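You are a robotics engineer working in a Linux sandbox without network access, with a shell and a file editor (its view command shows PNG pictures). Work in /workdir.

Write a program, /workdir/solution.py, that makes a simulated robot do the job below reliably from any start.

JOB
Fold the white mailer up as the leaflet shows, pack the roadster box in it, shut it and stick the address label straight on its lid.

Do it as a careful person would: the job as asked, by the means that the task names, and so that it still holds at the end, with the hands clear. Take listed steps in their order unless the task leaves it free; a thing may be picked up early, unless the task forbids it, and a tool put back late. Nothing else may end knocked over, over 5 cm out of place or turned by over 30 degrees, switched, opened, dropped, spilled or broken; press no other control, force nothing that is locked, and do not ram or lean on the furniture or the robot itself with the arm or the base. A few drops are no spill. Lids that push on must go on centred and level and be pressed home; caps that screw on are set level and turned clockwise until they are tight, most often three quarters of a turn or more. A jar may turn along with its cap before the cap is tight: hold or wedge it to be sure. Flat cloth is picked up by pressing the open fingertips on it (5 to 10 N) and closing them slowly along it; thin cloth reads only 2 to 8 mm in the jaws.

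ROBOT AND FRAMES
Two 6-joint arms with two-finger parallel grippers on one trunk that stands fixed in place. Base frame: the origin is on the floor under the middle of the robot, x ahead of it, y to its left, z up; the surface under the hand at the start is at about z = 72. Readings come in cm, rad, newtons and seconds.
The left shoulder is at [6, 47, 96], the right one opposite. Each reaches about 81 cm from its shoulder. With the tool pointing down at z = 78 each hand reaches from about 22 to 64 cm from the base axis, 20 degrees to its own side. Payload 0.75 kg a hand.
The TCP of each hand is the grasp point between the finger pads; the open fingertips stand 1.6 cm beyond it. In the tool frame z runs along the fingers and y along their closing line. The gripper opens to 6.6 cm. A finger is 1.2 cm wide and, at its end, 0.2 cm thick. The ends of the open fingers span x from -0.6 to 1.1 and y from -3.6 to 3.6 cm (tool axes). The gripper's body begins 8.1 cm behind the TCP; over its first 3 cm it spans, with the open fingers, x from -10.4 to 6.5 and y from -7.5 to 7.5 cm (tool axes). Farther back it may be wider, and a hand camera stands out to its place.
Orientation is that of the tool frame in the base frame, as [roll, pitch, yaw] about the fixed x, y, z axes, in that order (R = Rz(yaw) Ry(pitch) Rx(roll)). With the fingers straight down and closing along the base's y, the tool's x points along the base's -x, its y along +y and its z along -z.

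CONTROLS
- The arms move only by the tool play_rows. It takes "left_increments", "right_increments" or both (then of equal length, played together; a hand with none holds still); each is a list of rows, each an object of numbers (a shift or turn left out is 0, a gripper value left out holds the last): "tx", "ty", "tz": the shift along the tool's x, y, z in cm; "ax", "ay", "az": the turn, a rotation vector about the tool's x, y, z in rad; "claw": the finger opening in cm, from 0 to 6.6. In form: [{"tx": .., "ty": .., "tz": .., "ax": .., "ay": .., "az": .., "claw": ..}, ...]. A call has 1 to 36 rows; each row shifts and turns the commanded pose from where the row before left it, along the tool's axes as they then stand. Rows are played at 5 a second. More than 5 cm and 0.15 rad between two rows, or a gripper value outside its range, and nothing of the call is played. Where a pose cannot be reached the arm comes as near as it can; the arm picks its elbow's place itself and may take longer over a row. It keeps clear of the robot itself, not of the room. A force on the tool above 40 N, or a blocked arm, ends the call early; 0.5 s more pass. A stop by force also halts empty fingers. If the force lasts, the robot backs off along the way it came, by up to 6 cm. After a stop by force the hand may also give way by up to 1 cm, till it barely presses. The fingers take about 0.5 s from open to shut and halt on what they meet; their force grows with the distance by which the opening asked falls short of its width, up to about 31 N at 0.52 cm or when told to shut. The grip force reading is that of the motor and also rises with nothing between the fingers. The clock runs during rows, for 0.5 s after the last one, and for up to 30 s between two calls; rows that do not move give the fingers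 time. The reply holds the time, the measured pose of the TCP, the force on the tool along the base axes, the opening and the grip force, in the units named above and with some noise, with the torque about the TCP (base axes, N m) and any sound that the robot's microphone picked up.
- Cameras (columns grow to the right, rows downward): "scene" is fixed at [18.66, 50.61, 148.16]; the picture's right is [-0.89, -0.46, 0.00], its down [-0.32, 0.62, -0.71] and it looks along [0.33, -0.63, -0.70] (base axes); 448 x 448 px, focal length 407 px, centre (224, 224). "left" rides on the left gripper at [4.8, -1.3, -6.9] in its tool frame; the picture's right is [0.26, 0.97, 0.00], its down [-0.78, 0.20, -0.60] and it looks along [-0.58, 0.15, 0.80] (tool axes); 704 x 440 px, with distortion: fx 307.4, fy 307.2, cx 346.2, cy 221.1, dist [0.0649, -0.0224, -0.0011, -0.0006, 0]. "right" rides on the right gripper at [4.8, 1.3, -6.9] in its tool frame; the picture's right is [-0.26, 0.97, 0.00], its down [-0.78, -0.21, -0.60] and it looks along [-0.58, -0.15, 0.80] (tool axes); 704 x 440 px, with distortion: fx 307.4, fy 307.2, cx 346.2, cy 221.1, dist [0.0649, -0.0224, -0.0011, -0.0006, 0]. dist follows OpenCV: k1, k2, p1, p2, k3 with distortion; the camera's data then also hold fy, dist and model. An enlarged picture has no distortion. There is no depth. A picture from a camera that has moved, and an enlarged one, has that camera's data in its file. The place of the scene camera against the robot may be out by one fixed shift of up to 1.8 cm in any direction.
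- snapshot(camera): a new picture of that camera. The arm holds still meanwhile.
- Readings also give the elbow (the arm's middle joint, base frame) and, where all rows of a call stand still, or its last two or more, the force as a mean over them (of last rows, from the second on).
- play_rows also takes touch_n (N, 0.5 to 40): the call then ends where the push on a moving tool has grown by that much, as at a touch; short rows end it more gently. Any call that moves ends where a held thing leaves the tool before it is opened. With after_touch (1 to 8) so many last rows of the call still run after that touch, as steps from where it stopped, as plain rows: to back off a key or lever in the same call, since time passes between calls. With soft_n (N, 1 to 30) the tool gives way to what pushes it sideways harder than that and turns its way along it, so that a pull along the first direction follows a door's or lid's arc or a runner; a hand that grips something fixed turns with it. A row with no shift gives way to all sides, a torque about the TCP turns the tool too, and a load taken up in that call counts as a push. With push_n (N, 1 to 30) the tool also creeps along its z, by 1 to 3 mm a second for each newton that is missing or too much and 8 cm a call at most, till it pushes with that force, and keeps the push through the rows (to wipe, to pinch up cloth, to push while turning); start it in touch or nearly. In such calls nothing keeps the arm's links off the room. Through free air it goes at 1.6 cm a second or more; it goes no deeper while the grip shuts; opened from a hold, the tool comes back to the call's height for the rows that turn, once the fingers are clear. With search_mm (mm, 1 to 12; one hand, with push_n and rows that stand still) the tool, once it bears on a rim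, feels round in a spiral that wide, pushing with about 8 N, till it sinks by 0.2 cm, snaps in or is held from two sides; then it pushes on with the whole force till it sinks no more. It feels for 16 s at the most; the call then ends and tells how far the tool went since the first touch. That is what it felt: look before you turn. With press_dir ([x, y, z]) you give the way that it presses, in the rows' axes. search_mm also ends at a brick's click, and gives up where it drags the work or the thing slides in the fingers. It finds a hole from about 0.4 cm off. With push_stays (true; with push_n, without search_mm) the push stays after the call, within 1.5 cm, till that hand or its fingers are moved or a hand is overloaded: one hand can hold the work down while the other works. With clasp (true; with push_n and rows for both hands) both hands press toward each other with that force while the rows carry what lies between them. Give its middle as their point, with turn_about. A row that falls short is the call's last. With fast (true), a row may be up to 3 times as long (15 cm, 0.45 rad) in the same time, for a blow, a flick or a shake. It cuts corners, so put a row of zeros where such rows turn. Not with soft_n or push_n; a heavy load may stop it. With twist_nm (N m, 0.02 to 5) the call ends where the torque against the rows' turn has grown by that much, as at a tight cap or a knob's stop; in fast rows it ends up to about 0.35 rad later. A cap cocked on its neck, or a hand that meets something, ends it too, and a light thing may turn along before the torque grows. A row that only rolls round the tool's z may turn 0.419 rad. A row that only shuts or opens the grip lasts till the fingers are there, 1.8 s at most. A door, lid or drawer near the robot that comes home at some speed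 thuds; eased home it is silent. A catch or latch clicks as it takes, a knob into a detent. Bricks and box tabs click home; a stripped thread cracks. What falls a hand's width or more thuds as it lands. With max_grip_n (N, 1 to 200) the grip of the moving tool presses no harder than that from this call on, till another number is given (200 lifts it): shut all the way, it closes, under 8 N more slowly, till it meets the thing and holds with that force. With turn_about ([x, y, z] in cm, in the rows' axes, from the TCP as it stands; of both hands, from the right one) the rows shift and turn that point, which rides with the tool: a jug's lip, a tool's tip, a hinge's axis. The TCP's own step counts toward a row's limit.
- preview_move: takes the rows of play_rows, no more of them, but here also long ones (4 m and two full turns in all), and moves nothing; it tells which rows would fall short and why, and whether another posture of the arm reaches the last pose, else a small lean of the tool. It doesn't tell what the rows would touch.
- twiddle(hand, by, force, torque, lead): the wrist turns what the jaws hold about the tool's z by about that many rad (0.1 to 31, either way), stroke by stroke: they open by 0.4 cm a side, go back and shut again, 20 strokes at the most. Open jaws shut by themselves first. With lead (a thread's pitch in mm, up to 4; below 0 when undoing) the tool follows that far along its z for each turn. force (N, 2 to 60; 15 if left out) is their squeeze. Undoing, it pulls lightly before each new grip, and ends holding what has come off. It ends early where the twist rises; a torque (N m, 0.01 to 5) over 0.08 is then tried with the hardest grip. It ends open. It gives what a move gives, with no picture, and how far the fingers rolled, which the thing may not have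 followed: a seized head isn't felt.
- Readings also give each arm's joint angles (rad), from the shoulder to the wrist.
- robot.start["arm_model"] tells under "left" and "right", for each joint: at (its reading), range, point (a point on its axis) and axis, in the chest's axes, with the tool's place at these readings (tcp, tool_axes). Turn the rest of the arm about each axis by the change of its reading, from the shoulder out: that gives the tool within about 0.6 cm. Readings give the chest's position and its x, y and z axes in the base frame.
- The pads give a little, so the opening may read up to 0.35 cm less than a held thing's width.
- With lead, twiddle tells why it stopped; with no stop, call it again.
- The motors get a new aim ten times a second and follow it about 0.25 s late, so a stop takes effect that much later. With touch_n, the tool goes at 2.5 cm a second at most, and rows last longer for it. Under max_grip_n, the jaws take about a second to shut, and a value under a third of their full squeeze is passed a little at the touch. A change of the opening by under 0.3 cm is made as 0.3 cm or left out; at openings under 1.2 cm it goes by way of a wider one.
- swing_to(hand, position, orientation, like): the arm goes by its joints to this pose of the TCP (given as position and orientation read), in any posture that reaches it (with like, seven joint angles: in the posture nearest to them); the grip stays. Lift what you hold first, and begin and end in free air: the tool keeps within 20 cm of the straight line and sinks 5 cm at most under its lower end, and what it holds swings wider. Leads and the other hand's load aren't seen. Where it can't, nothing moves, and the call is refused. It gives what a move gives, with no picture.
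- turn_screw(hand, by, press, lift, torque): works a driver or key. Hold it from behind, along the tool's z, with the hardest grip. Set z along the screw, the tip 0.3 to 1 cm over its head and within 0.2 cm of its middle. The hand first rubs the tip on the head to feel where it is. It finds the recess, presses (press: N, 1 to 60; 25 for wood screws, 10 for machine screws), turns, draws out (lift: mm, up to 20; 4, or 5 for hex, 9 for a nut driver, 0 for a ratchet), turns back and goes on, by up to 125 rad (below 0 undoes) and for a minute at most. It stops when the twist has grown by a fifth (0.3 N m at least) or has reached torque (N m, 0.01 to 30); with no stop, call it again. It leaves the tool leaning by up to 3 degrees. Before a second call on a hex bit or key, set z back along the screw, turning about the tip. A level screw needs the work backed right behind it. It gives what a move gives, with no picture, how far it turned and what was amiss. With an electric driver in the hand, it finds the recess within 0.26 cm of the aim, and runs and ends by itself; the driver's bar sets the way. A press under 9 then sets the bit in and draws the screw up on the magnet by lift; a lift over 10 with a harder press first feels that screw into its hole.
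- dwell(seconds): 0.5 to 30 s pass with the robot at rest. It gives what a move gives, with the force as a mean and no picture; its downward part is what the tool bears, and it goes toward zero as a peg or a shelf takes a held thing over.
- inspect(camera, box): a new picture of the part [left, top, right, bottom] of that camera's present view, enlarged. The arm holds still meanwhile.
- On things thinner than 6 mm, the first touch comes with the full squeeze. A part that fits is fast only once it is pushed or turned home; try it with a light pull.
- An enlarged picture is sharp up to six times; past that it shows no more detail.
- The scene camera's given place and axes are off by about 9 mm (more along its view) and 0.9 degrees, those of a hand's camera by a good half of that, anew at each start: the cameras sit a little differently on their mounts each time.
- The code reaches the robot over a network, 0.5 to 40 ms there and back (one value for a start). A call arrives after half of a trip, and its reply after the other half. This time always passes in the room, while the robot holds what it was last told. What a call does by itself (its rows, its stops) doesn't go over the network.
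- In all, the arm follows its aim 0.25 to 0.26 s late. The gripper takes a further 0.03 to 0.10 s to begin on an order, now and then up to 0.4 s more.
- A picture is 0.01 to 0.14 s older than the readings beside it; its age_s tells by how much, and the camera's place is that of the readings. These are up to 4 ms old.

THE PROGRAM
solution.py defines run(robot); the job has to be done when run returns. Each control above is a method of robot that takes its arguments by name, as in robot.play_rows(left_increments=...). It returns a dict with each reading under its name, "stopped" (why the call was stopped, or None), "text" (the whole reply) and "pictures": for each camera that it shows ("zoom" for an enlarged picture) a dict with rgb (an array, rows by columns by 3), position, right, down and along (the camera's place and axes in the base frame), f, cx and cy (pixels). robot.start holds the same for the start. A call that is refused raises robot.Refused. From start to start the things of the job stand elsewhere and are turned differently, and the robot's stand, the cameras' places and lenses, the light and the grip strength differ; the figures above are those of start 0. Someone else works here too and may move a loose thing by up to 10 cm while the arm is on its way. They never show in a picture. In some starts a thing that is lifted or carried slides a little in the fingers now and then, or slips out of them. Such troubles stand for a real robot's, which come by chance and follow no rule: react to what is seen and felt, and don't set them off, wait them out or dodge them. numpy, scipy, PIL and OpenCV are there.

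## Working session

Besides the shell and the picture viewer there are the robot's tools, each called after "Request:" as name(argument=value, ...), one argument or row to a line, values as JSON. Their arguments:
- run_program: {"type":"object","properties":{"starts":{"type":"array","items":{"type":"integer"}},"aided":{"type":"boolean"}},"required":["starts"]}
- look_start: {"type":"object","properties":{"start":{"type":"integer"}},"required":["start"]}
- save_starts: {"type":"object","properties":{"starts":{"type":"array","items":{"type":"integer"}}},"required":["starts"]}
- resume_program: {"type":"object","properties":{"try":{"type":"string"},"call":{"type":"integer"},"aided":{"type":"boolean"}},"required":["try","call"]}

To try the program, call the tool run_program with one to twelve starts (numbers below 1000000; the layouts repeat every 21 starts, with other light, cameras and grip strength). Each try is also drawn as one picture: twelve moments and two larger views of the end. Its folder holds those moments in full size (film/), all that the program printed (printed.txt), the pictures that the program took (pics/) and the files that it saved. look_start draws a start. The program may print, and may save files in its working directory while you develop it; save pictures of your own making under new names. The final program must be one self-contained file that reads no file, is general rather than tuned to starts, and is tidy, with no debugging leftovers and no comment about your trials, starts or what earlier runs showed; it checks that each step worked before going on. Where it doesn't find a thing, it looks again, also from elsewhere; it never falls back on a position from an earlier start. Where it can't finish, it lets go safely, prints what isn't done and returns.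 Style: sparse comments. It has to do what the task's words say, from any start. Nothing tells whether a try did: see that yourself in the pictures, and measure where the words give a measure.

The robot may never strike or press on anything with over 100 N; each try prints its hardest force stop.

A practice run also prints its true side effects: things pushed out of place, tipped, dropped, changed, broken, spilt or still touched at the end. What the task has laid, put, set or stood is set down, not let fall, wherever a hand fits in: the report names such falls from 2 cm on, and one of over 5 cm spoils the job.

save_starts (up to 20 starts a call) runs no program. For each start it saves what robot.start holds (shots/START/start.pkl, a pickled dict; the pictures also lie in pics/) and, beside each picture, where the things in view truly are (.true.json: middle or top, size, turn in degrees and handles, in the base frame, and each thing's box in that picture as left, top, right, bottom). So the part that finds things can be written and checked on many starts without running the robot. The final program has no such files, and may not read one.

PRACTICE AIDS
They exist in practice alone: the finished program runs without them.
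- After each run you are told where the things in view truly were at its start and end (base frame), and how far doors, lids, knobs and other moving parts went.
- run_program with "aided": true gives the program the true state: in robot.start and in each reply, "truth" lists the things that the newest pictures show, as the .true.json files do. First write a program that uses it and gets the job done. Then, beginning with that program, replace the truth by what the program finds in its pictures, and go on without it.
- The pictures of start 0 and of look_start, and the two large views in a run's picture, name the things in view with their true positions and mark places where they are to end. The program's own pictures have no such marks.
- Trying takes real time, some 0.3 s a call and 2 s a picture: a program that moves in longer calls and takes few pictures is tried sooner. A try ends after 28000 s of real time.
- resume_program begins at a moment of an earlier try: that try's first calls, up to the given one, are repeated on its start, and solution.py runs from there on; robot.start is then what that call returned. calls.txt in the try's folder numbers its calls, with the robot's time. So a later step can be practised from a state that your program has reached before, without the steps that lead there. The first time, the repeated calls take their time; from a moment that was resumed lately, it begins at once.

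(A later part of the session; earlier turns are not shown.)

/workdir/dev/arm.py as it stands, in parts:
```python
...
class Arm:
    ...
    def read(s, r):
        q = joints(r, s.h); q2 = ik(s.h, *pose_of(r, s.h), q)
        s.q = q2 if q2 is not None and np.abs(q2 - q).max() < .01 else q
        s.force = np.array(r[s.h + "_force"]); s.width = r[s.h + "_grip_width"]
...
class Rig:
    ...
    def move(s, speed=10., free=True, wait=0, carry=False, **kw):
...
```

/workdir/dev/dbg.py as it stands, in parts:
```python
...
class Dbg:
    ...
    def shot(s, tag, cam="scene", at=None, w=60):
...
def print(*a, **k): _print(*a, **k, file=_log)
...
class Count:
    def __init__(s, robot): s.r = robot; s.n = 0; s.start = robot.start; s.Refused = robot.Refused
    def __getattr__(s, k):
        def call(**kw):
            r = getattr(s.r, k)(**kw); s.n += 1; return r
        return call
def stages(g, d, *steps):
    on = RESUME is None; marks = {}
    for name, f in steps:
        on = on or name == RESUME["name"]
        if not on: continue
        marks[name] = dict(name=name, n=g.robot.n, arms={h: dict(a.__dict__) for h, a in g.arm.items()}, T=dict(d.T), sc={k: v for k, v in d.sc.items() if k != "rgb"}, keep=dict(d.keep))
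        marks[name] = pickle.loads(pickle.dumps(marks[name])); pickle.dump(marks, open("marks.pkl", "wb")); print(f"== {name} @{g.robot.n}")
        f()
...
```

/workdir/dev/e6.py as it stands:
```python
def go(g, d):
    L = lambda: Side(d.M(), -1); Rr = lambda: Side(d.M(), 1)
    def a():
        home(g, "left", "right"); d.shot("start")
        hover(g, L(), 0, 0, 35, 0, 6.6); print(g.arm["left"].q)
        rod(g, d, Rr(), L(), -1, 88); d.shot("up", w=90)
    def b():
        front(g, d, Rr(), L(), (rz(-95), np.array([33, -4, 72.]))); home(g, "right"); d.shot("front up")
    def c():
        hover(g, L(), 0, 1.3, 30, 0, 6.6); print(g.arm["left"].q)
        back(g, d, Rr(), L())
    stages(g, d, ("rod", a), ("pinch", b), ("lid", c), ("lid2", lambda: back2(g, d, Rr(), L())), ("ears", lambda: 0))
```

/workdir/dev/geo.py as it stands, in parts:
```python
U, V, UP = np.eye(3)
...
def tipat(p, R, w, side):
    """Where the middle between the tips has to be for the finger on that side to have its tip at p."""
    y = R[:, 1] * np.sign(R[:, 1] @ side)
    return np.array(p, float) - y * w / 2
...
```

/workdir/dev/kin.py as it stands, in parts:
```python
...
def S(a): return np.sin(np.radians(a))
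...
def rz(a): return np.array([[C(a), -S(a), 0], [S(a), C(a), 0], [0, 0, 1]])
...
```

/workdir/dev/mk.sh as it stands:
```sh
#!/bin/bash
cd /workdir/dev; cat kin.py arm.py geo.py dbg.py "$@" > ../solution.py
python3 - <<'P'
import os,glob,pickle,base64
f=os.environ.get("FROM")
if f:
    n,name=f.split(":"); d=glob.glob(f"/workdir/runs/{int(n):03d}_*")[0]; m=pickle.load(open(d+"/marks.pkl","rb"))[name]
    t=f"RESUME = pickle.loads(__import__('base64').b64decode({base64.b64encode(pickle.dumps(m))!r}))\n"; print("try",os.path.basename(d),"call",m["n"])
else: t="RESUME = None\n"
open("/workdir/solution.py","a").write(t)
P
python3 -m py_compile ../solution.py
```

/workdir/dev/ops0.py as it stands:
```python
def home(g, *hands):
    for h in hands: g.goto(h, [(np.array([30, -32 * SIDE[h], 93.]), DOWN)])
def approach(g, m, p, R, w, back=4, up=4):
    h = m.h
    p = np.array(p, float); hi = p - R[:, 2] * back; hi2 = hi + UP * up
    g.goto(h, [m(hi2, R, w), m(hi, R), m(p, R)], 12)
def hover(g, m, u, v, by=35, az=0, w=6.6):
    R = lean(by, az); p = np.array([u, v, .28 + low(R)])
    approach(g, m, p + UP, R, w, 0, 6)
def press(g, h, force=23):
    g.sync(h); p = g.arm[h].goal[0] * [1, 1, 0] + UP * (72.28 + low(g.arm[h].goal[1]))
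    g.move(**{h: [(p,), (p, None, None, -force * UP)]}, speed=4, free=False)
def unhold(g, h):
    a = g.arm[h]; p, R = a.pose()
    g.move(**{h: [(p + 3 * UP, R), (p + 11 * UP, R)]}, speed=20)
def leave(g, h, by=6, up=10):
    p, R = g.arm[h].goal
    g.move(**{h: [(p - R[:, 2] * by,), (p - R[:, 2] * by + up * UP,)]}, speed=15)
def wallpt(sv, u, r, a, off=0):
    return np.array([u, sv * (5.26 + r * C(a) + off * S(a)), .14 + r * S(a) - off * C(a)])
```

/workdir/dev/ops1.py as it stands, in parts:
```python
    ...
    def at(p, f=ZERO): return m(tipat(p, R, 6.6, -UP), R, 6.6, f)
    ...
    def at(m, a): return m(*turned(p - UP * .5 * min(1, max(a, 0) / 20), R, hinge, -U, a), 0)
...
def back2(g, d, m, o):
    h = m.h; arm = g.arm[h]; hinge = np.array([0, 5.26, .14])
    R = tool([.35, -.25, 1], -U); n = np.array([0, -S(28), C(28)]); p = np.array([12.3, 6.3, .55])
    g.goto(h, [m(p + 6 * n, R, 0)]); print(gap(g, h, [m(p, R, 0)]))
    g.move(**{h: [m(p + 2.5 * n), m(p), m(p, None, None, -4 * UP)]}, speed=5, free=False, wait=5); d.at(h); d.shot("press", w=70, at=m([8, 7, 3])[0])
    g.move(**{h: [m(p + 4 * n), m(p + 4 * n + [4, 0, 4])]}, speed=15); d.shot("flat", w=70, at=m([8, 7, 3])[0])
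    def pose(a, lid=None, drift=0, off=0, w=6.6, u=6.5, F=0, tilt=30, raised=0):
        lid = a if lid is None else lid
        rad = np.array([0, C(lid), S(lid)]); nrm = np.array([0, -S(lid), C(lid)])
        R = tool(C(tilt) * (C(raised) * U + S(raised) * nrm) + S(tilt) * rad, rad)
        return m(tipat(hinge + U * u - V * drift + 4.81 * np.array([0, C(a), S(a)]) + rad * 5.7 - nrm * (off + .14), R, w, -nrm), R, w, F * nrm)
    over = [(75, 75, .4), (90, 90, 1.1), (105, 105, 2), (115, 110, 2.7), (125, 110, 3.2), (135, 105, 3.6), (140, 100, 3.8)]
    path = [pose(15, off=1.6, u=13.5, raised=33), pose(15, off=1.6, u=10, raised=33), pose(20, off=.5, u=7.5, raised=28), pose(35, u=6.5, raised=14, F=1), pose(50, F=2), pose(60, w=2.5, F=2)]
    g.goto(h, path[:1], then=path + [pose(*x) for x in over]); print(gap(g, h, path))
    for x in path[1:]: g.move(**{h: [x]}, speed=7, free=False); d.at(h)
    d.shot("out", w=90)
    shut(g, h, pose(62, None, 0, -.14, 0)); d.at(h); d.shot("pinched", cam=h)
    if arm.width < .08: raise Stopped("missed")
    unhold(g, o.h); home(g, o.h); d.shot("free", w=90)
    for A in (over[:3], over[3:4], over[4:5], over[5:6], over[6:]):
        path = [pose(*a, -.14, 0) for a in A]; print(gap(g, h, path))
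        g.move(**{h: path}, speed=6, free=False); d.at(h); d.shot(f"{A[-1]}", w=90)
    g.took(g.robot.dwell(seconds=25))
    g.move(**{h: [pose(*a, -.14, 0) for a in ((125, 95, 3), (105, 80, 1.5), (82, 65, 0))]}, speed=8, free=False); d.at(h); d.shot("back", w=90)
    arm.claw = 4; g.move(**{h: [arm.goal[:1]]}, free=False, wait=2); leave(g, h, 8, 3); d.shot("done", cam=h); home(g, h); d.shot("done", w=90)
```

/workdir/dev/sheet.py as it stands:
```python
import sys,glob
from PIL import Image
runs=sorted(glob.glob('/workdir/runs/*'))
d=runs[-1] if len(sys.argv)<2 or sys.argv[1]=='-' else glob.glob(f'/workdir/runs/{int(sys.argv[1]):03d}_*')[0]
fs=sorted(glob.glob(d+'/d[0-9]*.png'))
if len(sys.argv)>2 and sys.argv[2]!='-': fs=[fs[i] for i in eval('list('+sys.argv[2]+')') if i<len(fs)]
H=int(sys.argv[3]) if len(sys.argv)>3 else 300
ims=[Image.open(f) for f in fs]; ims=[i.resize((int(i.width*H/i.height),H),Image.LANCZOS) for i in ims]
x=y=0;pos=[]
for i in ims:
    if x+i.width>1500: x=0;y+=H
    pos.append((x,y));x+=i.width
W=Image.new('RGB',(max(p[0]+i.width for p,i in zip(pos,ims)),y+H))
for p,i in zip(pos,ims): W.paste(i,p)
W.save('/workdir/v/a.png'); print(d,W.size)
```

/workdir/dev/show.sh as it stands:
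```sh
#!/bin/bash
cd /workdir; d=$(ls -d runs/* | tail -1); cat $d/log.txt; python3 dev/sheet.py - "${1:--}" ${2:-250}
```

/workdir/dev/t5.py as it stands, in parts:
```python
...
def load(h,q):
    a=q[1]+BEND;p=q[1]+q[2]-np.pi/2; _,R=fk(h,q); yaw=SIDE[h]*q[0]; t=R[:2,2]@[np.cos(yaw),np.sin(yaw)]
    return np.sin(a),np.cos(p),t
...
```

Request:
resume_program(
  try="051_start8",
  call=68,
  aided=true,
)

```text
start 8: the program ran to its end; ended at 134 s after 15 calls; force stops 1, the hardest at 40 N; side effects: parcel is still touched; parcel label feed is still touched; picture: runs/054_start8/film.png
truly, at the start (base frame, cm): white mailer middle [37.9, -1.5, 72.1], turned -85.0 degrees; roadster box middle [53.6, 31.9, 73.7], turned 41.0 degrees; white mailer inside top [38.3, -1.5, 72.3], turned -85.0 degrees; address label middle [52.9, -34.6, 79.5], turned -79.0 degrees; white mailer left outer wall middle [36.9, 9.7, 72.1], turned to -0.0 degrees (shut 90.0, open 0.0); white mailer left wall top middle [36.6, 12.4, 72.1], turned to 0.0 degrees (shut 90.0, open 0.0); white mailer left front ear middle [29.4, 8.5, 72.1], turned to -0.0 degrees (shut 90.0, open 0.0); white mailer left inner wall middle [36.4, 15.1, 72.1], turned to 0.0 degrees (shut 90.0, open 0.0); white mailer left back ear middle [44.4, 9.9, 72.1], turned to 0.0 degrees (shut 90.0, open 0.0); white mailer right front ear middle [31.3, -12.9, 72.1], turned to -0.0 degrees (shut 90.0, open 0.0); white mailer front wall middle [30.3, -2.2, 72.1], turned to 0.0 degrees (shut 90.0, open 0.0); white mailer right outer wall middle [38.9, -12.7, 72.1], turned to -0.0 degrees (shut 90.0, open 0.0); white mailer right wall top middle [39.1, -15.4, 72.1], turned to 0.0 degrees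 (shut 90.0, open 0.0); white mailer right inner wall middle [39.4, -18.1, 72.1], turned to 0.0 degrees (shut 90.0, open 0.0); white mailer back wall middle [45.5, -0.8, 72.1], turned to -0.0 degrees (shut 90.0, open 0.0); white mailer left lid wing middle [52.2, 9.2, 72.1], turned to 0.0 degrees (shut 90.0, open 0.0)
truly, at the end (base frame, cm): white mailer middle [33.4, -3.8, 72.1], turned -94.0 degrees; roadster box middle [53.6, 31.9, 73.7], turned 41.0 degrees; white mailer inside top [33.8, -3.8, 72.3], turned -94.0 degrees; address label middle [52.9, -34.6, 79.5], turned -79.0 degrees; white mailer back wall middle [41.0, -4.3, 72.8], turned to 16.8 degrees (shut 90.0, open 0.0); white mailer right lid wing middle [47.6, -14.2, 75.0], turned to 0.8 degrees (shut 90.0, open 0.0); white mailer front wall middle [27.8, -3.4, 74.5], turned to 80.7 degrees (shut 90.0, open 0.0); white mailer left outer wall middle [34.2, 7.5, 72.2], turned to 0.6 degrees (shut 90.0, open 0.0); white mailer right back ear middle [40.0, -15.0, 73.1], turned to 8.5 degrees (shut 90.0, open 0.0); white mailer left back ear middle [41.6, 6.4, 72.8], turned to 0.5 degrees (shut 90.0, open 0.0); white mailer right outer wall middle [32.6, -15.0, 72.2], turned to 0.7 degrees (shut 90.0, open 0.0); white mailer left front ear middle [28.5, 7.4, 74.4], turned to -1.2 degrees (shut 90.0, open 0.0); white mailer right front ear middle [27.3, -14.1, 74.4], turned to 5.1 degrees (shut 90.0, open 0.0); white mailer lid middle [48.1, -4.8, 75.0], turned to -0.7 degrees (shut 90.0, open 0.0); white mailer left wall top middle [34.4, 10.2, 72.2], turned to -0.0 degrees (shut 90.0, open 0.0); white mailer tuck flap middle [54.9, -5.3, 76.9], turned to -0.0 degrees (shut 90.0, open 0.0)
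truly, parts that move: white mailer left outer wall turns from 90 (shut) to 0 (open) degrees: -0 at the start, -0 to 0.6 on the way, 0.6 at the end; white mailer left wall top turns from 90 (shut) to 0 (open) degrees: 0 at the start, 0 to 0 on the way, -0 at the end; white mailer left front ear turns from 90 (shut) to 0 (open) degrees: -0 at the start, -1.2 to -0 on the way, -1.2 at the end; white mailer left inner wall turns from 90 (shut) to 0 (open) degrees: 0 at the start, 0 to 0 on the way, 0 at the end; white mailer left back ear turns from 90 (shut) to 0 (open) degrees: 0 at the start, 0 to 0.5 on the way, 0.5 at the end; white mailer right front ear turns from 90 (shut) to 0 (open) degrees: -0 at the start, -0 to 5.1 on the way, 5.1 at the end; white mailer front wall turns from 90 (shut) to 0 (open) degrees: 0 at the start, 0 to 80.7 on the way, 80.7 at the end; white mailer right outer wall turns from 90 (shut) to 0 (open) degrees: -0 at the start, -0 to 0.8 on the way, 0.7 at the end
```

```bash
cd /workdir; dev/show.sh "[5,6,7,8,9,10,11,12]" 280
```

```text
== lid2 @68
gap 5.9 body z 5.4 feeder 9.4 q4..6 [0.5 0.1 1.8] [0.5 0.1 1.8]
     r tip [12.18  6.34  0.61] err [-0.12  0.04  0.06] F [ 5.4 -6.8 11.1] w 0.0
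[0] press: BW=8 FW=81 LOW=1 LID=-1 RBE=-1 RFE=5 RLW=1 ROW=1 RWT=1 M=[33.4, -3.7, 72.1] -94.0 t0
[1] flat: BW=17 FW=81 LOW=1 LID=-1 RBE=8 RFE=5 RLW=1 ROW=1 RWT=1 M=[33.4, -3.7, 72.1] -94.0 t0
STOPPED stopped (right hand): the force on the tool passed its limit at 40 N (the readings are from after the stop); the commanded pose is now the measured one
     l tip [0.07 1.34 0.54] err [-0.12  0.16 -0.04] F [0.6 2.4 2. ] w 6.58
     r tip [11.37 15.93  7.84] err [ -0.33   0.79 -13.52] F [-2.2  2.8  6.4] w 6.54
[2] stop: BW=17 FW=81 LFE=-1 LOW=1 LID=-1 RBE=8 RFE=5 RLW=1 ROW=1 RWT=1 M=[33.4, -3.8, 72.1] -94.0 t0
[3] stop: BW=17 FW=81 LFE=-1 LOW=1 LID=-1 RBE=8 RFE=5 RLW=1 ROW=1 RWT=1 M=[33.4, -3.8, 72.1] -94.0 t0
[4] stop: BW=17 FW=81 LFE=-1 LOW=1 LID=-1 RBE=8 RFE=5 RLW=1 ROW=1 M=[33.4, -3.8, 72.1] -94.0 t0Traceback (most recent call last):
  File "/workdir/dev/sheet.py", line 13, in <module>
    W=Image.new('RGB',(max(p[0]+i.width for p,i in zip(pos,ims)),y+H))
                       ~~~^^^^^^^^^^^^^^^^^^^^^^^^^^^^^^^^^^^^^^
ValueError: max() iterable argument is empty
```

```bash
cd /workdir/dev; python3 - <<'P'
s=open('e6.py').read()
s=s.replace('''("lid2", lambda: back2(g, d, Rr(), L()))''','''("lid2", slide), ("lid3", lambda: back2(g, d, Rr(), L()))''')
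s=s.replace('''    stages(''','''    def slide():
        a = g.arm["left"]; p, R = a.goal
        g.move(left=[(p, R, None, -14 * UP), (p + [0, 5, 0], rz(4) @ R, None, -14 * UP), (p + [0, 5, 0], rz(4) @ R, None, -20 * UP)], speed=4, free=False); d.at("left"); d.shot("slid")
    stages(''')
open('e6.py','w').write(s)
P
FROM=51:lid2 ./mk.sh ops0.py ops1.py e6.py
```

```text
try 051_start8 call 68
```

Request:
resume_program(
  try="051_start8",
  call=68,
  aided=true,
)

```text
start 8: the program ran to its end; ended at 194 s after 48 calls; force stops 0; side effects: none; picture: runs/055_start8/film.png
truly, at the start (base frame, cm): white mailer middle [37.9, -1.5, 72.1], turned -85.0 degrees; roadster box middle [53.6, 31.9, 73.7], turned 41.0 degrees; white mailer inside top [38.3, -1.5, 72.3], turned -85.0 degrees; address label middle [52.9, -34.6, 79.5], turned -79.0 degrees; white mailer left outer wall middle [36.9, 9.7, 72.1], turned to -0.0 degrees (shut 90.0, open 0.0); white mailer left wall top middle [36.6, 12.4, 72.1], turned to 0.0 degrees (shut 90.0, open 0.0); white mailer left front ear middle [29.4, 8.5, 72.1], turned to -0.0 degrees (shut 90.0, open 0.0); white mailer left inner wall middle [36.4, 15.1, 72.1], turned to 0.0 degrees (shut 90.0, open 0.0); white mailer left back ear middle [44.4, 9.9, 72.1], turned to 0.0 degrees (shut 90.0, open 0.0); white mailer right front ear middle [31.3, -12.9, 72.1], turned to -0.0 degrees (shut 90.0, open 0.0); white mailer front wall middle [30.3, -2.2, 72.1], turned to 0.0 degrees (shut 90.0, open 0.0); white mailer right outer wall middle [38.9, -12.7, 72.1], turned to -0.0 degrees (shut 90.0, open 0.0); white mailer right wall top middle [39.1, -15.4, 72.1], turned to 0.0 degrees (shut 90.0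, open 0.0); white mailer right inner wall middle [39.4, -18.1, 72.1], turned to 0.0 degrees (shut 90.0, open 0.0); white mailer back wall middle [45.5, -0.8, 72.1], turned to -0.0 degrees (shut 90.0, open 0.0); white mailer left lid wing middle [52.2, 9.2, 72.1], turned to 0.0 degrees (shut 90.0, open 0.0)
truly, at the end (base frame, cm): white mailer middle [31.8, 0.6, 72.1], turned -91.0 degrees; roadster box middle [53.6, 31.9, 73.7], turned 41.0 degrees; white mailer inside top [32.2, 0.5, 72.3], turned -91.0 degrees; address label middle [52.9, -34.6, 79.5], turned -79.0 degrees; white mailer left inner wall middle [32.1, 17.2, 72.2], turned to -0.0 degrees (shut 90.0, open 0.0); white mailer right inner wall middle [31.4, -16.1, 72.2], turned to -0.0 degrees (shut 90.0, open 0.0); white mailer left lid wing middle [41.5, 9.8, 81.2], turned to 0.1 degrees (shut 90.0, open 0.0); white mailer left wall top middle [32.1, 14.5, 72.2], turned to -0.0 degrees (shut 90.0, open 0.0); white mailer right lid wing middle [41.1, -9.0, 81.2], turned to 0.6 degrees (shut 90.0, open 0.0); white mailer right wall top middle [31.5, -13.4, 72.2], turned to 1.2 degrees (shut 90.0, open 0.0); white mailer left front ear middle [26.3, 11.4, 74.4], turned to -1.1 degrees (shut 90.0, open 0.0); white mailer right front ear middle [26.1, -10.1, 74.4], turned to 5.1 degrees (shut 90.0, open 0.0); white mailer left outer wall middle [32.0, 11.8, 72.2], turned to 0.5 degrees (shut 90.0, open 0.0); white mailer left back ear middle [38.2, 11.2, 74.2], turned to 0.5 degrees (shut 90.0, open 0.0); white mailer right back ear middle [37.5, -10.3, 74.3], turned to 8.5 degrees (shut 90.0, open 0.0); white mailer right outer wall middle [31.6, -10.7, 72.2], turned to 0.1 degrees (shut 90.0, open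 0.0)
truly, parts that move: white mailer left outer wall turns from 90 (shut) to 0 (open) degrees: -0 at the start, -0 to 0.6 on the way, 0.5 at the end; white mailer left wall top turns from 90 (shut) to 0 (open) degrees: 0 at the start, 0 to 0 on the way, -0 at the end; white mailer left front ear turns from 90 (shut) to 0 (open) degrees: -0 at the start, -1.2 to -0 on the way, -1.1 at the end; white mailer left inner wall turns from 90 (shut) to 0 (open) degrees: 0 at the start, 0 to 0 on the way, -0 at the end; white mailer left back ear turns from 90 (shut) to 0 (open) degrees: 0 at the start, 0 to 0.5 on the way, 0.5 at the end; white mailer right front ear turns from 90 (shut) to 0 (open) degrees: -0 at the start, -0 to 5.1 on the way, 5.1 at the end; white mailer front wall turns from 90 (shut) to 0 (open) degrees: 0 at the start, 0 to 80.7 on the way, 80.2 at the end; white mailer right outer wall turns from 90 (shut) to 0 (open) degrees: -0 at the start, -1 to 0.8 on the way, 0.1 at the end
```

```bash
cd /workdir; dev/show.sh "[5,6,7,8,9,10,11,12,13]" 280
```

```text
== lid2 @68
     l tip [-5.05  0.42  0.54] err [-0.26 -0.41 -0.04] F [7.1 2.5 7.8] w 6.61
[0] slid: BW=22 FW=81 LID=-1 RBE=21 RFE=5 RLW=1 RWT=1 M=[33.0, 0.4, 72.1] -92.0 t0
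== lid3 @70
gap 6.7 body z 5.4 feeder 11.4 q4..6 [0.2 0.2 2.1] [0.2 0.2 2.1]
     r tip [12.12  6.36  0.75] err [-0.18  0.06  0.2 ] F [ 4.2 -5.5  9.2] w 0.0
[1] press: BW=12 FW=81 LID=-1 RBE=-1 RFE=5 RLW=1 RWT=1 M=[33.0, 0.5, 72.1] -92.0 t0
[2] flat: BW=18 FW=81 LID=-1 RBE=9 RFE=5 RLW=1 RWT=1 M=[33.0, 0.5, 72.1] -92.0 t0
gap 4.8 body z 2.5 feeder 2.7 q4..6 [1.  1.1 1.4] [1.4 1.2 2.7]
     r tip [ 8.31 15.16  3.85] err [ 0.    0.01 -0.01] F [ 3.2 -6.6  2.3] w 6.54
     r tip [ 6.22 14.39  5.68] err [ 0.17  0.03 -0.19] F [-3.7  8.  -4.3] w 6.54
     r tip [ 5.95 12.06  8.56] err [ 0.14 -0.06 -0.12] F [-2.7  6.7 -4.6] w 6.58
     r tip [ 6.61  9.44 10.19] err [ 0.01 -0.16 -0.03] F [-2.1  6.9 -5.8] w 6.58
     r tip [6.67 9.53 9.78] err [ 0.07 -0.02 -0.01] F [-2.   7.6 -4.4] w 2.48
[3] out: BW=56 FW=81 LFE=-1 LID=6 RBE=9 RLW=1 M=[33.0, 0.6, 72.1] -92.0 t0
     r tip [ 6.75 10.59  9.36] err [ 0.05  0.39 -0.06] F [ 1.4 -3.6  1.7] w 0.24
[4] pinched: BW=56 FW=81 LFE=-1 LID=7 RBE=9 RLW=1 M=[33.0, 0.6, 72.1] -92.0 t0
[5] free: BW=51 FW=80 LID=8 RBE=9 RFE=5 RWT=1 M=[32.6, 0.6, 72.3] -91.0 t1
gap 35.2 body z 5.4 feeder 9.8 q4..6 [1.5 0.7 0.1] [2.3 0.9 1.1]
     r tip [ 6.6   0.97 10.64] err [-0.1   0.14  0.35] F [-2.9  4.5 -1.6] w 0.28
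[6] (105, 105, 2): BW=94 FW=80 LID=11 RBE=9 RFE=5 RWT=1 M=[30.1, 0.8, 72.2] -91.0 t0
gap 35.3 body z 4.9 feeder 17.1 q4..6 [ 2.4  0.8 -0.1] [ 2.4  0.8 -0.1]
     r tip [ 6.6   1.57 10.33] err [-0.23  0.2   0.47] F [-1.9  4.6 -2. ] w 0.24
[7] (115, 110, 2.7): BW=102 FW=80 LID=9 RBE=9 RFE=5 RWT=1 M=[29.6, 1.0, 72.1] -91.0 t0
gap 35.3 body z 4.5 feeder 18.2 q4..6 [ 2.5  0.8 -0.2] [ 2.5  0.8 -0.2]
     r tip [ 6.77  1.09 10.12] err [-0.22  0.44  0.68] F [-0.   1.5  8.7] w 0.24
[8] (125, 110, 3.2): BW=106 FW=80 LID=8 RBE=8 RFE=5 RWT=1 M=[29.2, 1.0, 72.2] -91.0 t0
gap 35.5 body z 4.2 feeder 18.9 q4..6 [ 2.4  0.8 -0. ] [ 2.4  0.8 -0. ]
     r tip [ 6.6   1.22 10.04] err [-0.37  0.74  0.99] F [ 6.  -2.3 11.4] w 0.35
[9] (135, 105, 3.6): BW=109 FW=80 LID=5 RBE=8 RFE=5 ROW=-1 RWT=1 M=[29.2, 1.1, 72.2] -91.0 t0
gap 35.6 body z 4.1 feeder 18.9 q4..6 [2.3 0.8 0.1] [2.3 0.8 0.1]
     r tip [ 6.7   1.38 10.11] err [-0.38  0.89  1.26] F [ 4.6 -0.1 12.5] w 0.28
[10] (140, 100, 3.8): BW=114 FW=80 LID=-5 RBE=6 RFE=5 RLW=1 ROW=-1 RWT=1 M=[29.2, 1.2, 72.2] -91.0 t0
     r tip [ 7.38 11.98 10.06] err [-0.   -0.05 -0.01] F [ 1.5 -4.8  2.4] w 0.21
[11] back: BW=65 FW=80 LID=1 RBE=8 RFE=5 RLW=1 RWT=1 M=[31.7, 0.5, 72.3] -91.0 t1
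[12] done: BW=64 FW=80 LID=1 RBE=8 RFE=5 RLW=1 RWT=1 M=[31.8, 0.6, 72.1] -91.0 t0
[13] done: LFE=-1 RBE=8 RFE=5 RLW=1 RWT=1 M=[31.8, 0.6, 72.1] -91.0 t0
== ears @116
/workdir/runs/055_start8 (1400, 560)
```

```bash
cd /workdir/dev; python3 - <<'P'
s=open('ops1.py').read()
s=s.replace("over = [(75, 75, .4), (90, 90, 1.1), (105, 105, 2), (115, 110, 2.7), (125, 110, 3.2), (135, 105, 3.6), (140, 100, 3.8)]","over = [(75, 75, .4), (90, 90, 1.1), (105, 105, 2), (115, 115, 2.8), (125, 123, 3.5), (135, 128, 4), (140, 128, 4.3)]")
s=s.replace("R, w, F * nrm)\n    over","R, w, F * nrm - UP * np.interp(a, [90, 110], [0, 9]))\n    over")
s=s.replace("for a in ((125, 95, 3), (105, 80, 1.5), (82, 65, 0))","for a in ((138, 100, 4), (135, 85, 4), (105, 70, 2.5), (82, 65, 0))")
s=s.replace('''    g.move(**{h: [pose(*a, -.14, 0) for a in ((138, 100, 4), (135, 85, 4), (105, 70, 2.5), (82, 65, 0))]}, speed=8, free=False); d.at(h); d.shot("back", w=90)''','''    for a in ((138, 100, 4), (135, 85, 4), (105, 70, 2.5), (82, 65, 0)): g.move(**{h: [pose(*a, -.14, 0)]}, speed=8, free=False); d.at(h); d.shot("back", w=90)''')
open('ops1.py','w').write(s)
P
FROM=55:lid3 ./mk.sh ops0.py ops1.py e6.py
```

```text
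try 055_start8 call 70
```

Request:
resume_program(
  try="055_start8",
  call=70,
  aided=true,
)

```text
start 8: the program ran to its end; ended at 186 s after 41 calls; force stops 0; side effects: parcel lid is still touched; parcel right dust is still touched; picture: runs/056_start8/film.png
truly, at the start (base frame, cm): white mailer middle [37.9, -1.5, 72.1], turned -85.0 degrees; roadster box middle [53.6, 31.9, 73.7], turned 41.0 degrees; white mailer inside top [38.3, -1.5, 72.3], turned -85.0 degrees; address label middle [52.9, -34.6, 79.5], turned -79.0 degrees; white mailer left outer wall middle [36.9, 9.7, 72.1], turned to -0.0 degrees (shut 90.0, open 0.0); white mailer left wall top middle [36.6, 12.4, 72.1], turned to 0.0 degrees (shut 90.0, open 0.0); white mailer left front ear middle [29.4, 8.5, 72.1], turned to -0.0 degrees (shut 90.0, open 0.0); white mailer left inner wall middle [36.4, 15.1, 72.1], turned to 0.0 degrees (shut 90.0, open 0.0); white mailer left back ear middle [44.4, 9.9, 72.1], turned to 0.0 degrees (shut 90.0, open 0.0); white mailer right front ear middle [31.3, -12.9, 72.1], turned to -0.0 degrees (shut 90.0, open 0.0); white mailer front wall middle [30.3, -2.2, 72.1], turned to 0.0 degrees (shut 90.0, open 0.0); white mailer right outer wall middle [38.9, -12.7, 72.1], turned to -0.0 degrees (shut 90.0, open 0.0); white mailer right wall top middle [39.1, -15.4, 72.1], turned to 0.0 degrees (shut 90.0, open 0.0); white mailer right inner wall middle [39.4, -18.1, 72.1], turned to 0.0 degrees (shut 90.0, open 0.0); white mailer back wall middle [45.5, -0.8, 72.1], turned to -0.0 degrees (shut 90.0, open 0.0); white mailer left lid wing middle [52.2, 9.2, 72.1], turned to 0.0 degrees (shut 90.0, open 0.0)
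truly, at the end (base frame, cm): white mailer middle [29.8, 0.9, 72.2], turned -92.0 degrees; roadster box middle [53.6, 31.9, 73.7], turned 41.0 degrees; white mailer inside top [30.2, 0.9, 72.3], turned -92.0 degrees; address label middle [52.9, -34.6, 79.5], turned -79.0 degrees; white mailer right lid wing middle [32.9, -8.7, 82.0], turned to 1.0 degrees (shut 90.0, open 0.0); white mailer lid middle [33.2, 0.7, 81.9], turned to -4.7 degrees (shut 90.0, open 0.0); white mailer right back ear middle [33.8, -10.0, 74.3], turned to 8.5 degrees (shut 90.0, open 0.0); white mailer tuck flap middle [32.2, 0.8, 88.9], turned to -0.0 degrees (shut 90.0, open 0.0); white mailer right outer wall middle [29.4, -10.4, 72.2], turned to 0.1 degrees (shut 90.0, open 0.0); white mailer back wall middle [34.5, 0.7, 74.5], turned to 102.8 degrees (shut 90.0, open 0.0); white mailer right front ear middle [24.0, -9.7, 74.4], turned to 5.2 degrees (shut 90.0, open 0.0); white mailer right wall top middle [29.3, -13.1, 72.2], turned to 1.2 degrees (shut 90.0, open 0.0); white mailer right inner wall middle [29.2, -15.8, 72.2], turned to -0.0 degrees (shut 90.0, open 0.0); white mailer front wall middle [24.1, 1.0, 74.5], turned to 80.3 degrees (shut 90.0, open 0.0); white mailer left lid wing middle [33.5, 10.2, 82.0], turned to 0.1 degrees (shut 90.0, open 0.0); white mailer left back ear middle [34.8, 11.5, 74.4], turned to 0.1 degrees (shut 90.0, open 0.0)
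truly, parts that move: white mailer left outer wall turns from 90 (shut) to 0 (open) degrees: -0 at the start, -0 to 0.6 on the way, 0.1 at the end; white mailer left wall top turns from 90 (shut) to 0 (open) degrees: 0 at the start, 0 to 0 on the way, -0 at the end; white mailer left front ear turns from 90 (shut) to 0 (open) degrees: -0 at the start, -1.2 to -0 on the way, -1.1 at the end; white mailer left inner wall turns from 90 (shut) to 0 (open) degrees: 0 at the start, 0 to 0 on the way, 0 at the end; white mailer left back ear turns from 90 (shut) to 0 (open) degrees: 0 at the start, 0 to 0.5 on the way, 0.1 at the end; white mailer right front ear turns from 90 (shut) to 0 (open) degrees: -0 at the start, -0 to 5.2 on the way, 5.2 at the end; white mailer front wall turns from 90 (shut) to 0 (open) degrees: 0 at the start, 0 to 80.7 on the way, 80.3 at the end; white mailer right outer wall turns from 90 (shut) to 0 (open) degrees: -0 at the start, -1 to 0.8 on the way, 0.1 at the end
```

```bash
cd /workdir; dev/show.sh "[5,7,9,10,11,13,14,15]" 280 | tail -n +14
```

```text
[3] pinched: BW=56 FW=81 LFE=-1 LID=7 RBE=8 RLW=1 M=[33.0, 0.6, 72.1] -92.0 t0
[4] free: BW=51 FW=80 LID=8 RBE=8 RFE=5 RWT=1 M=[32.6, 0.6, 72.3] -92.0 t1
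gap 35.2 body z 5.4 feeder 9.8 q4..6 [1.5 0.7 0.1] [2.3 0.9 1.1]
     r tip [ 6.75  1.01 10.57] err [0.06 0.07 0.28] F [-2.5  3.9  2.1] w 0.24
[5] (105, 105, 2): BW=94 FW=80 LID=11 RBE=8 RFE=5 ROW=1 RWT=1 M=[30.3, 0.7, 72.2] -91.0 t0
gap 35.3 body z 4.7 feeder 17.5 q4..6 [ 2.6  0.8 -0.3] [ 2.6  0.8 -0.3]
     r tip [6.78 0.58 9.76] err [ 0.06 -0.03  0.1 ] F [ 1.4  0.1 12.5] w 0.28
[6] (115, 115, 2.8): BW=110 FW=80 LID=10 RBE=8 RFE=5 ROW=-1 RWT=1 M=[30.3, 0.7, 72.2] -91.0 t0
gap 35.5 body z 3.9 feeder 19.4 q4..6 [ 2.8  0.9 -0.5] [ 2.8  0.9 -0.5]
     r tip [ 6.75 -1.12  8.77] err [ 0.07  0.39 -0.09] F [-0.5 -0.   9.3] w 0.32
[7] (125, 123, 3.5): BW=124 FW=80 LFE=-1 LID=2 RBE=2 RFE=5 RWT=1 M=[30.2, 0.7, 72.1] -92.0 t0
gap 35.9 body z 3.1 feeder 20.7 q4..6 [ 2.9  1.  -0.7] [ 2.9  1.  -0.7]
     r tip [ 6.79 -1.05  8.7 ] err [0.09 1.79 0.67] F [-4.   0.1  8.8] w 0.32
[8] (135, 128, 4): BW=126 FW=80 LFE=-1 LID=1 RBE=1 RFE=5 RWT=1 M=[30.2, 0.7, 72.1] -92.0 t0
gap 36.0 body z 2.8 feeder 21.3 q4..6 [ 3.   1.  -0.7] [ 3.   1.  -0.7]
     r tip [ 6.81 -1.08  8.68] err [0.1  2.34 0.95] F [-3.5  0.3  6.9] w 0.32
[9] (140, 128, 4.3): BW=126 FW=80 LFE=-1 LID=1 RBE=1 RFE=5 RWT=1 M=[30.2, 0.7, 72.1] -92.0 t0
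STOPPED the right hand did not get there 
     l tip [-31.38  -1.37  21.09] err [-0.11 -0.07  0.09] F [0.6 0.8 0.1] w 6.61
     r tip [ 6.66  2.84 10.54] err [-0.04  3.33  1.57] F [ 1.  -1.2  5.7] w 0.21
[10] stop: BW=103 FW=80 LID=-5 RBE=8 RFE=5 RLW=1 RWT=1 M=[29.8, 0.9, 72.2] -92.0 t0
[11] stop: BW=103 FW=80 LID=-5 RBE=8 RFE=5 RLW=1 RWT=1 M=[29.8, 0.9, 72.2] -92.0 t0
[12] stop: BW=103 FW=80 LID=-5 RBE=8 RFE=5 RLW=1 RWT=1 M=[29.8, 0.9, 72.2] -92.0 t0
/workdir/runs/056_start8 (1120, 560)
```

```bash
cd /workdir/dev; python3 - <<'P'
s=open('ops1.py').read()
s=s.replace("+ S(tilt) * rad, rad)\n        return m(tipat(hinge + U * u - V","+ S(tilt) * rad, -rad)\n        return m(tipat(hinge + U * u - V")
s=s.replace("(115, 115, 2.8), (125, 123, 3.5), (135, 128, 4), (140, 128, 4.3)]","(115, 115, 2.8), (125, 123, 3.3), (135, 128, 3.4), (141, 125, 3.4)]")
s=s.replace("((138, 100, 4), (135, 85, 4), (105, 70, 2.5), (82, 65, 0))","((138, 100, 3.4), (135, 85, 3.4), (105, 70, 2.5), (82, 65, 0))")
open('ops1.py','w').write(s)
P
FROM=55:lid3 ./mk.sh ops0.py ops1.py e6.py
```

```text
try 055_start8 call 70
```

Request:
resume_program(
  try="055_start8",
  call=70,
  aided=true,
)

```text
start 8: the program ran to its end; ended at 195 s after 50 calls; force stops 0; side effects: none; picture: runs/057_start8/film.png
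truly, at the start (base frame, cm): white mailer middle [37.9, -1.5, 72.1], turned -85.0 degrees; roadster box middle [53.6, 31.9, 73.7], turned 41.0 degrees; white mailer inside top [38.3, -1.5, 72.3], turned -85.0 degrees; address label middle [52.9, -34.6, 79.5], turned -79.0 degrees; white mailer left outer wall middle [36.9, 9.7, 72.1], turned to -0.0 degrees (shut 90.0, open 0.0); white mailer left wall top middle [36.6, 12.4, 72.1], turned to 0.0 degrees (shut 90.0, open 0.0); white mailer left front ear middle [29.4, 8.5, 72.1], turned to -0.0 degrees (shut 90.0, open 0.0); white mailer left inner wall middle [36.4, 15.1, 72.1], turned to 0.0 degrees (shut 90.0, open 0.0); white mailer left back ear middle [44.4, 9.9, 72.1], turned to 0.0 degrees (shut 90.0, open 0.0); white mailer right front ear middle [31.3, -12.9, 72.1], turned to -0.0 degrees (shut 90.0, open 0.0); white mailer front wall middle [30.3, -2.2, 72.1], turned to 0.0 degrees (shut 90.0, open 0.0); white mailer right outer wall middle [38.9, -12.7, 72.1], turned to -0.0 degrees (shut 90.0, open 0.0); white mailer right wall top middle [39.1, -15.4, 72.1], turned to 0.0 degrees (shut 90.0, open 0.0); white mailer right inner wall middle [39.4, -18.1, 72.1], turned to 0.0 degrees (shut 90.0, open 0.0); white mailer back wall middle [45.5, -0.8, 72.1], turned to -0.0 degrees (shut 90.0, open 0.0); white mailer left lid wing middle [52.2, 9.2, 72.1], turned to 0.0 degrees (shut 90.0, open 0.0)
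truly, at the end (base frame, cm): white mailer middle [32.9, 1.0, 72.1], turned -92.0 degrees; roadster box middle [53.6, 31.9, 73.7], turned 41.0 degrees; address label middle [52.9, -34.6, 79.5], turned -79.0 degrees; white mailer right lid wing middle [42.2, -8.7, 81.2], turned to 0.0 degrees (shut 90.0, open 0.0); white mailer tuck flap middle [45.6, 0.5, 87.5], turned to -0.0 degrees (shut 90.0, open 0.0); white mailer right back ear middle [38.4, -9.9, 74.3], turned to 8.4 degrees (shut 90.0, open 0.0); white mailer lid middle [42.5, 0.7, 81.1], turned to -1.1 degrees (shut 90.0, open 0.0); white mailer right inner wall middle [32.3, -15.6, 72.3], turned to -0.0 degrees (shut 90.0, open 0.0); white mailer right wall top middle [32.4, -12.9, 72.2], turned to 1.2 degrees (shut 90.0, open 0.0); white mailer right outer wall middle [32.5, -10.2, 72.2], turned to 0.4 degrees (shut 90.0, open 0.0); white mailer back wall middle [39.2, 0.8, 74.3], turned to 64.9 degrees (shut 90.0, open 0.0); white mailer right front ear middle [27.1, -9.5, 74.4], turned to 5.2 degrees (shut 90.0, open 0.0); label feeder middle [57.1, -33.7, 75.7], turned -79.0 degrees; white mailer left lid wing middle [42.9, 10.1, 81.2], turned to 0.1 degrees (shut 90.0, open 0.0); white mailer left inner wall middle [33.6, 17.7, 72.2], turned to -0.0 degrees (shut 90.0, open 0.0); white mailer left wall top middle [33.5, 15.0, 72.2], turned to -0.0 degrees (shut 90.0, open 0.0)
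truly, parts that move: white mailer left outer wall turns from 90 (shut) to 0 (open) degrees: -0 at the start, -0 to 0.6 on the way, 0.3 at the end; white mailer left wall top turns from 90 (shut) to 0 (open) degrees: 0 at the start, 0 to 0 on the way, -0 at the end; white mailer left front ear turns from 90 (shut) to 0 (open) degrees: -0 at the start, -1.2 to -0 on the way, -1.2 at the end; white mailer left inner wall turns from 90 (shut) to 0 (open) degrees: 0 at the start, 0 to 0 on the way, -0 at the end; white mailer left back ear turns from 90 (shut) to 0 (open) degrees: 0 at the start, 0 to 0.5 on the way, 0.3 at the end; white mailer right front ear turns from 90 (shut) to 0 (open) degrees: -0 at the start, -0 to 5.2 on the way, 5.2 at the end; white mailer front wall turns from 90 (shut) to 0 (open) degrees: 0 at the start, 0 to 80.7 on the way, 80.3 at the end; white mailer right outer wall turns from 90 (shut) to 0 (open) degrees: -0 at the start, -1.3 to 0.8 on the way, 0.4 at the end
```

```bash
cd /workdir; dev/show.sh "[5,7,9,10,11,13,14,15]" 280 | tail -n +14
```

```text
[3] pinched: BW=55 FW=81 LFE=-1 LID=8 RBE=9 RLW=1 M=[33.0, 0.6, 72.1] -92.0 t0
[4] free: BW=52 FW=80 LID=9 RBE=9 RFE=5 RWT=1 M=[32.8, 0.6, 72.2] -92.0 t1
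gap 34.4 body z 7.9 feeder 10.9 q4..6 [-1.6 -0.9  0.1] [-0.9 -0.7  1.1]
     r tip [ 6.77  0.87 10.62] err [0.07 0.13 0.33] F [-2.3  2.8  3.7] w 0.24
[5] (105, 105, 2): BW=95 FW=80 LID=11 RBE=9 RFE=5 RWT=1 M=[30.6, 0.7, 72.1] -92.0 t0
gap 34.4 body z 6.9 feeder 20.0 q4..6 [-0.6 -0.8 -0.3] [-0.6 -0.8 -0.3]
     r tip [6.77 0.4  9.79] err [ 0.05 -0.02  0.12] F [-0.1  1.2 12.1] w 0.28
[6] (115, 115, 2.8): BW=112 FW=80 LID=8 RBE=8 RFE=5 ROW=-1 RWT=1 M=[30.6, 0.6, 72.2] -92.0 t0
gap 34.8 body z 5.8 feeder 22.2 q4..6 [-0.3 -0.9 -0.5] [-0.3 -0.9 -0.5]
     r tip [ 6.65 -0.89  8.99] err [0.04 0.61 0.13] F [-0.2 -0.7 10.4] w 0.32
[7] (125, 123, 3.3): BW=123 FW=80 LID=2 RBE=2 RFE=5 RWT=1 M=[30.6, 0.7, 72.1] -92.0 t0
gap 35.3 body z 4.5 feeder 23.3 q4..6 [-0.2 -1.  -0.7] [-0.2 -1.  -0.7]
     r tip [ 6.76 -1.01  8.93] err [0.05 1.63 0.9 ] F [-1.2  1.   6.2] w 0.32
[8] (135, 128, 3.4): BW=124 FW=80 LID=2 RBE=2 RFE=5 RWT=1 M=[30.6, 0.7, 72.1] -92.0 t0
gap 35.2 body z 4.7 feeder 23.1 q4..6 [-0.2 -1.  -0.6] [-0.2 -1.  -0.6]
     r tip [ 6.65 -0.78  8.95] err [-0.06  1.96  1.11] F [ 3.6 -4.2  7.7] w 0.24
[9] (141, 125, 3.4): BW=127 FW=80 LID=-6 RBE=1 RFE=5 RWT=1 M=[30.7, 0.8, 72.1] -92.0 t0
     r tip [ 6.75  2.31 10.63] err [-0.07  2.7   1.66] F [ 2.1 -1.7  6.5] w 0.21
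[10] back: BW=104 FW=80 LID=-6 RBE=8 RFE=5 RLW=1 RWT=1 M=[29.9, 0.9, 72.2] -92.0 t0
     r tip [ 6.82  5.06 10.69] err [-0.07  2.99  1.47] F [ 6.  -0.5 17. ] w 0.24
[11] back: BW=99 FW=80 LID=-16 RBE=8 RFE=5 RLW=1 RWT=1 M=[29.9, 0.9, 72.2] -92.0 t0
     r tip [6.92 8.71 9.75] err [ 0.03  2.13 -0.4 ] F [ 0.5 -3.2  5.1] w 0.21
[12] back: BW=65 FW=80 LID=-1 RBE=8 RFE=5 RLW=1 RWT=1 M=[28.8, 0.8, 72.2] -92.0 t1
     r tip [ 6.58 14.74  9.25] err [-0.18  2.19 -0.82] F [ 1.3 -6.4  2. ] w 0.21
[13] back: BW=64 FW=80 LID=-1 RBE=8 RFE=5 RWT=1 M=[32.9, 1.0, 72.8] -92.0 t6
STOPPED the right hand did not get there 
     l tip [-30.85  -3.77  21.  ] err [0.03 0.21 0.  ] F [-0.7 -0.6 -0.5] w 6.61
     r tip [13.89 13.63 15.3 ] err [-0.13  3.48 -1.4 ] F [-0.8 -0.7 -2.8] w 4.03
[14] stop: BW=65 LID=-1 RBE=8 RFE=5 RWT=1 M=[32.9, 1.0, 72.1] -92.0 t0
[15] stop: BW=65 LID=-1 RBE=8 RFE=5 RWT=1 M=[32.9, 1.0, 72.1] -92.0 t0
[16] stop: BW=65 LID=-1 RBE=8 RFE=5 RWT=1 M=[32.9, 1.0, 72.1] -92.0 t0
/workdir/runs/057_start8 (1400, 560)
```

```bash
cd /workdir; ls runs/057_start8 | head -30; sed -n 98,112p runs/057_start8/calls.txt | cut -c1-250; python3 - <<'P'
import pickle
s=pickle.load(open('/workdir/shots/8/start.pkl','rb')); print(s.keys()); print(s['text'][:1500])
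import json
t=json.load(open('/workdir/shots/8/pics/000_scene.true.json')); print(type(t), list(t)[:5])
for x in (t['things'] if 'things' in t else t.values()):
    if 'mailer ' not in x['name']: print(x)
P
```

```text
calls.txt
d000.png
d001.png
d002.png
d003.png
d004.png
d005.png
d006.png
d007.png
d008.png
d009.png
d010.png
d011.png
d012.png
d013.png
d014.png
d015.png
d016.png
data.pkl
film
film.png
log.txt
marks.pkl
pics
printed.txt
solution.py
98 154.7 s inspect
99 156.2 s play_rows
100 156.3 s inspect
101 157.3 s play_rows
102 157.4 s inspect
103 158.3 s play_rows
104 158.3 s inspect
105 159.8 s play_rows
106 159.8 s inspect
107 185.5 s dwell
108 187.0 s play_rows
109 187.1 s inspect
110 188.4 s play_rows
111 188.5 s inspect
112 189.8 s play_rows
dict_keys(['stopped', 'text', 't', 'left_position', 'left_orientation', 'left_force', 'left_moment', 'left_grip_width', 'left_gripper_force', 'left_joint angles', 'left_elbow', 'right_position', 'right_orientation', 'right_force', 'right_moment', 'right_grip_width', 'right_gripper_force', 'right_joint angles', 'right_elbow', 'chest position', 'chest axes', 'pictures', 'arm_model'])
t: 0.0
left_position: [33.68, 10.94, 98.89]
left_orientation: [3.131, -0.009, -3.141]
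left_force: [0.8, -0.3, 0.8]
left_moment: [0.02, 0.02, -0.02]
left_grip_width: 6.61
left_gripper_force: 0.1
left_joint angles: [0.916, 0.351, 0.0, 1.33, 0.002, 1.475, 0.915]
left_elbow: [15.7, 34.38, 122.1]
right_position: [32.72, -13.58, 101.54]
right_orientation: [-3.133, -0.007, -3.14]
right_force: [0.2, 1.0, 0.5]
right_moment: [-0.04, 0.03, 0.01]
right_grip_width: 6.61
right_gripper_force: 0.1
right_joint angles: [0.897, 0.246, 0.0, 1.396, 0.0, 1.511, 0.894]
right_elbow: [14.18, -36.79, 123.61]
chest position: [0.01, 0.01, 96.01]
chest axes: [[1.0, 0.0, 0.0], [0.0, 1.0, 0.0], [0.0, 0.0, 1.0]]
<class 'dict'> ['time_s', 'things']
{'name': 'white mailer', 'centre': [37.9, -1.5, 72.1], 'size': [17.6, 10.5, 0.3], 'yaw': -85.0, 'tilt': 0, 'foot_top_z': [72.0, 72.3], 'box': [107, 274, 191, 343]}
{'name': 'roadster box', 'centre': [53.6, 31.9, 73.7], 'size': [10.0, 4.4, 3.4], 'yaw': 41.0, 'tilt': 0, 'foot_top_z': [72.0, 75.4], 'box': [159, 185, 177, 215]}
{'name': 'address label', 'centre': [52.9, -34.6, 79.5], 'size': [6.0, 8.0, 0.0], 'yaw': -79.0, 'tilt': 0, 'foot_top_z': [79.4, 79.6], 'box': [267, 348, 326, 391]}
```

View /workdir/v/a.png

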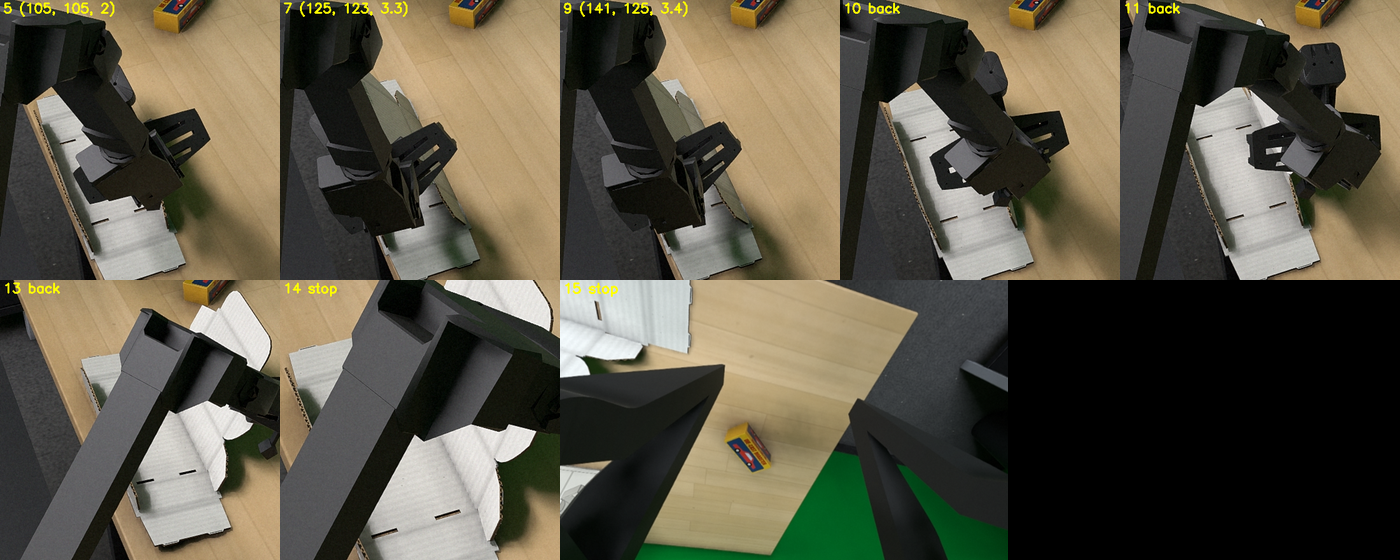

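```bash
cd /workdir/dev; python3 - <<'P'
s=open('dbg.py').read()
s=s.replace("r = getattr(s.r, k)(**kw); s.n += 1; return r","""r = getattr(s.r, k)(**kw); s.n += 1
            t = [l for l in r["text"].split("\\n") if l and not re.match(r"(t|left_|right_|chest|truth|scene|zoom|left|right)[a-z_ ]*:", l)]
            if t and k not in ("inspect", "snapshot") and " ".join(t) not in s.seen: s.seen.add(" ".join(t)); print("  !", k, " ".join(t)[:400])
            return r""").replace("s.r = robot; s.n = 0;","s.r = robot; s.n = 0; s.seen = set();")
open('dbg.py','w').write(s)
s=open('e6.py').read()
s=s.replace("[0, 5, 0]","[3, 5.5, 0]")
open('e6.py','w').write(s)
s=open('ops1.py').read()
s=s.replace("((138, 100, 3.4), (135, 85, 3.4), (105, 70, 2.5), (82, 65, 0))","((138, 100, 3.4), (135, 85, 3.4), (105, 70, 2.5), (82, 68, 2))")
open('ops1.py','w').write(s)
P
FROM=51:lid2 ./mk.sh ops0.py ops1.py e6.py
```

```text
try 051_start8 call 68
```

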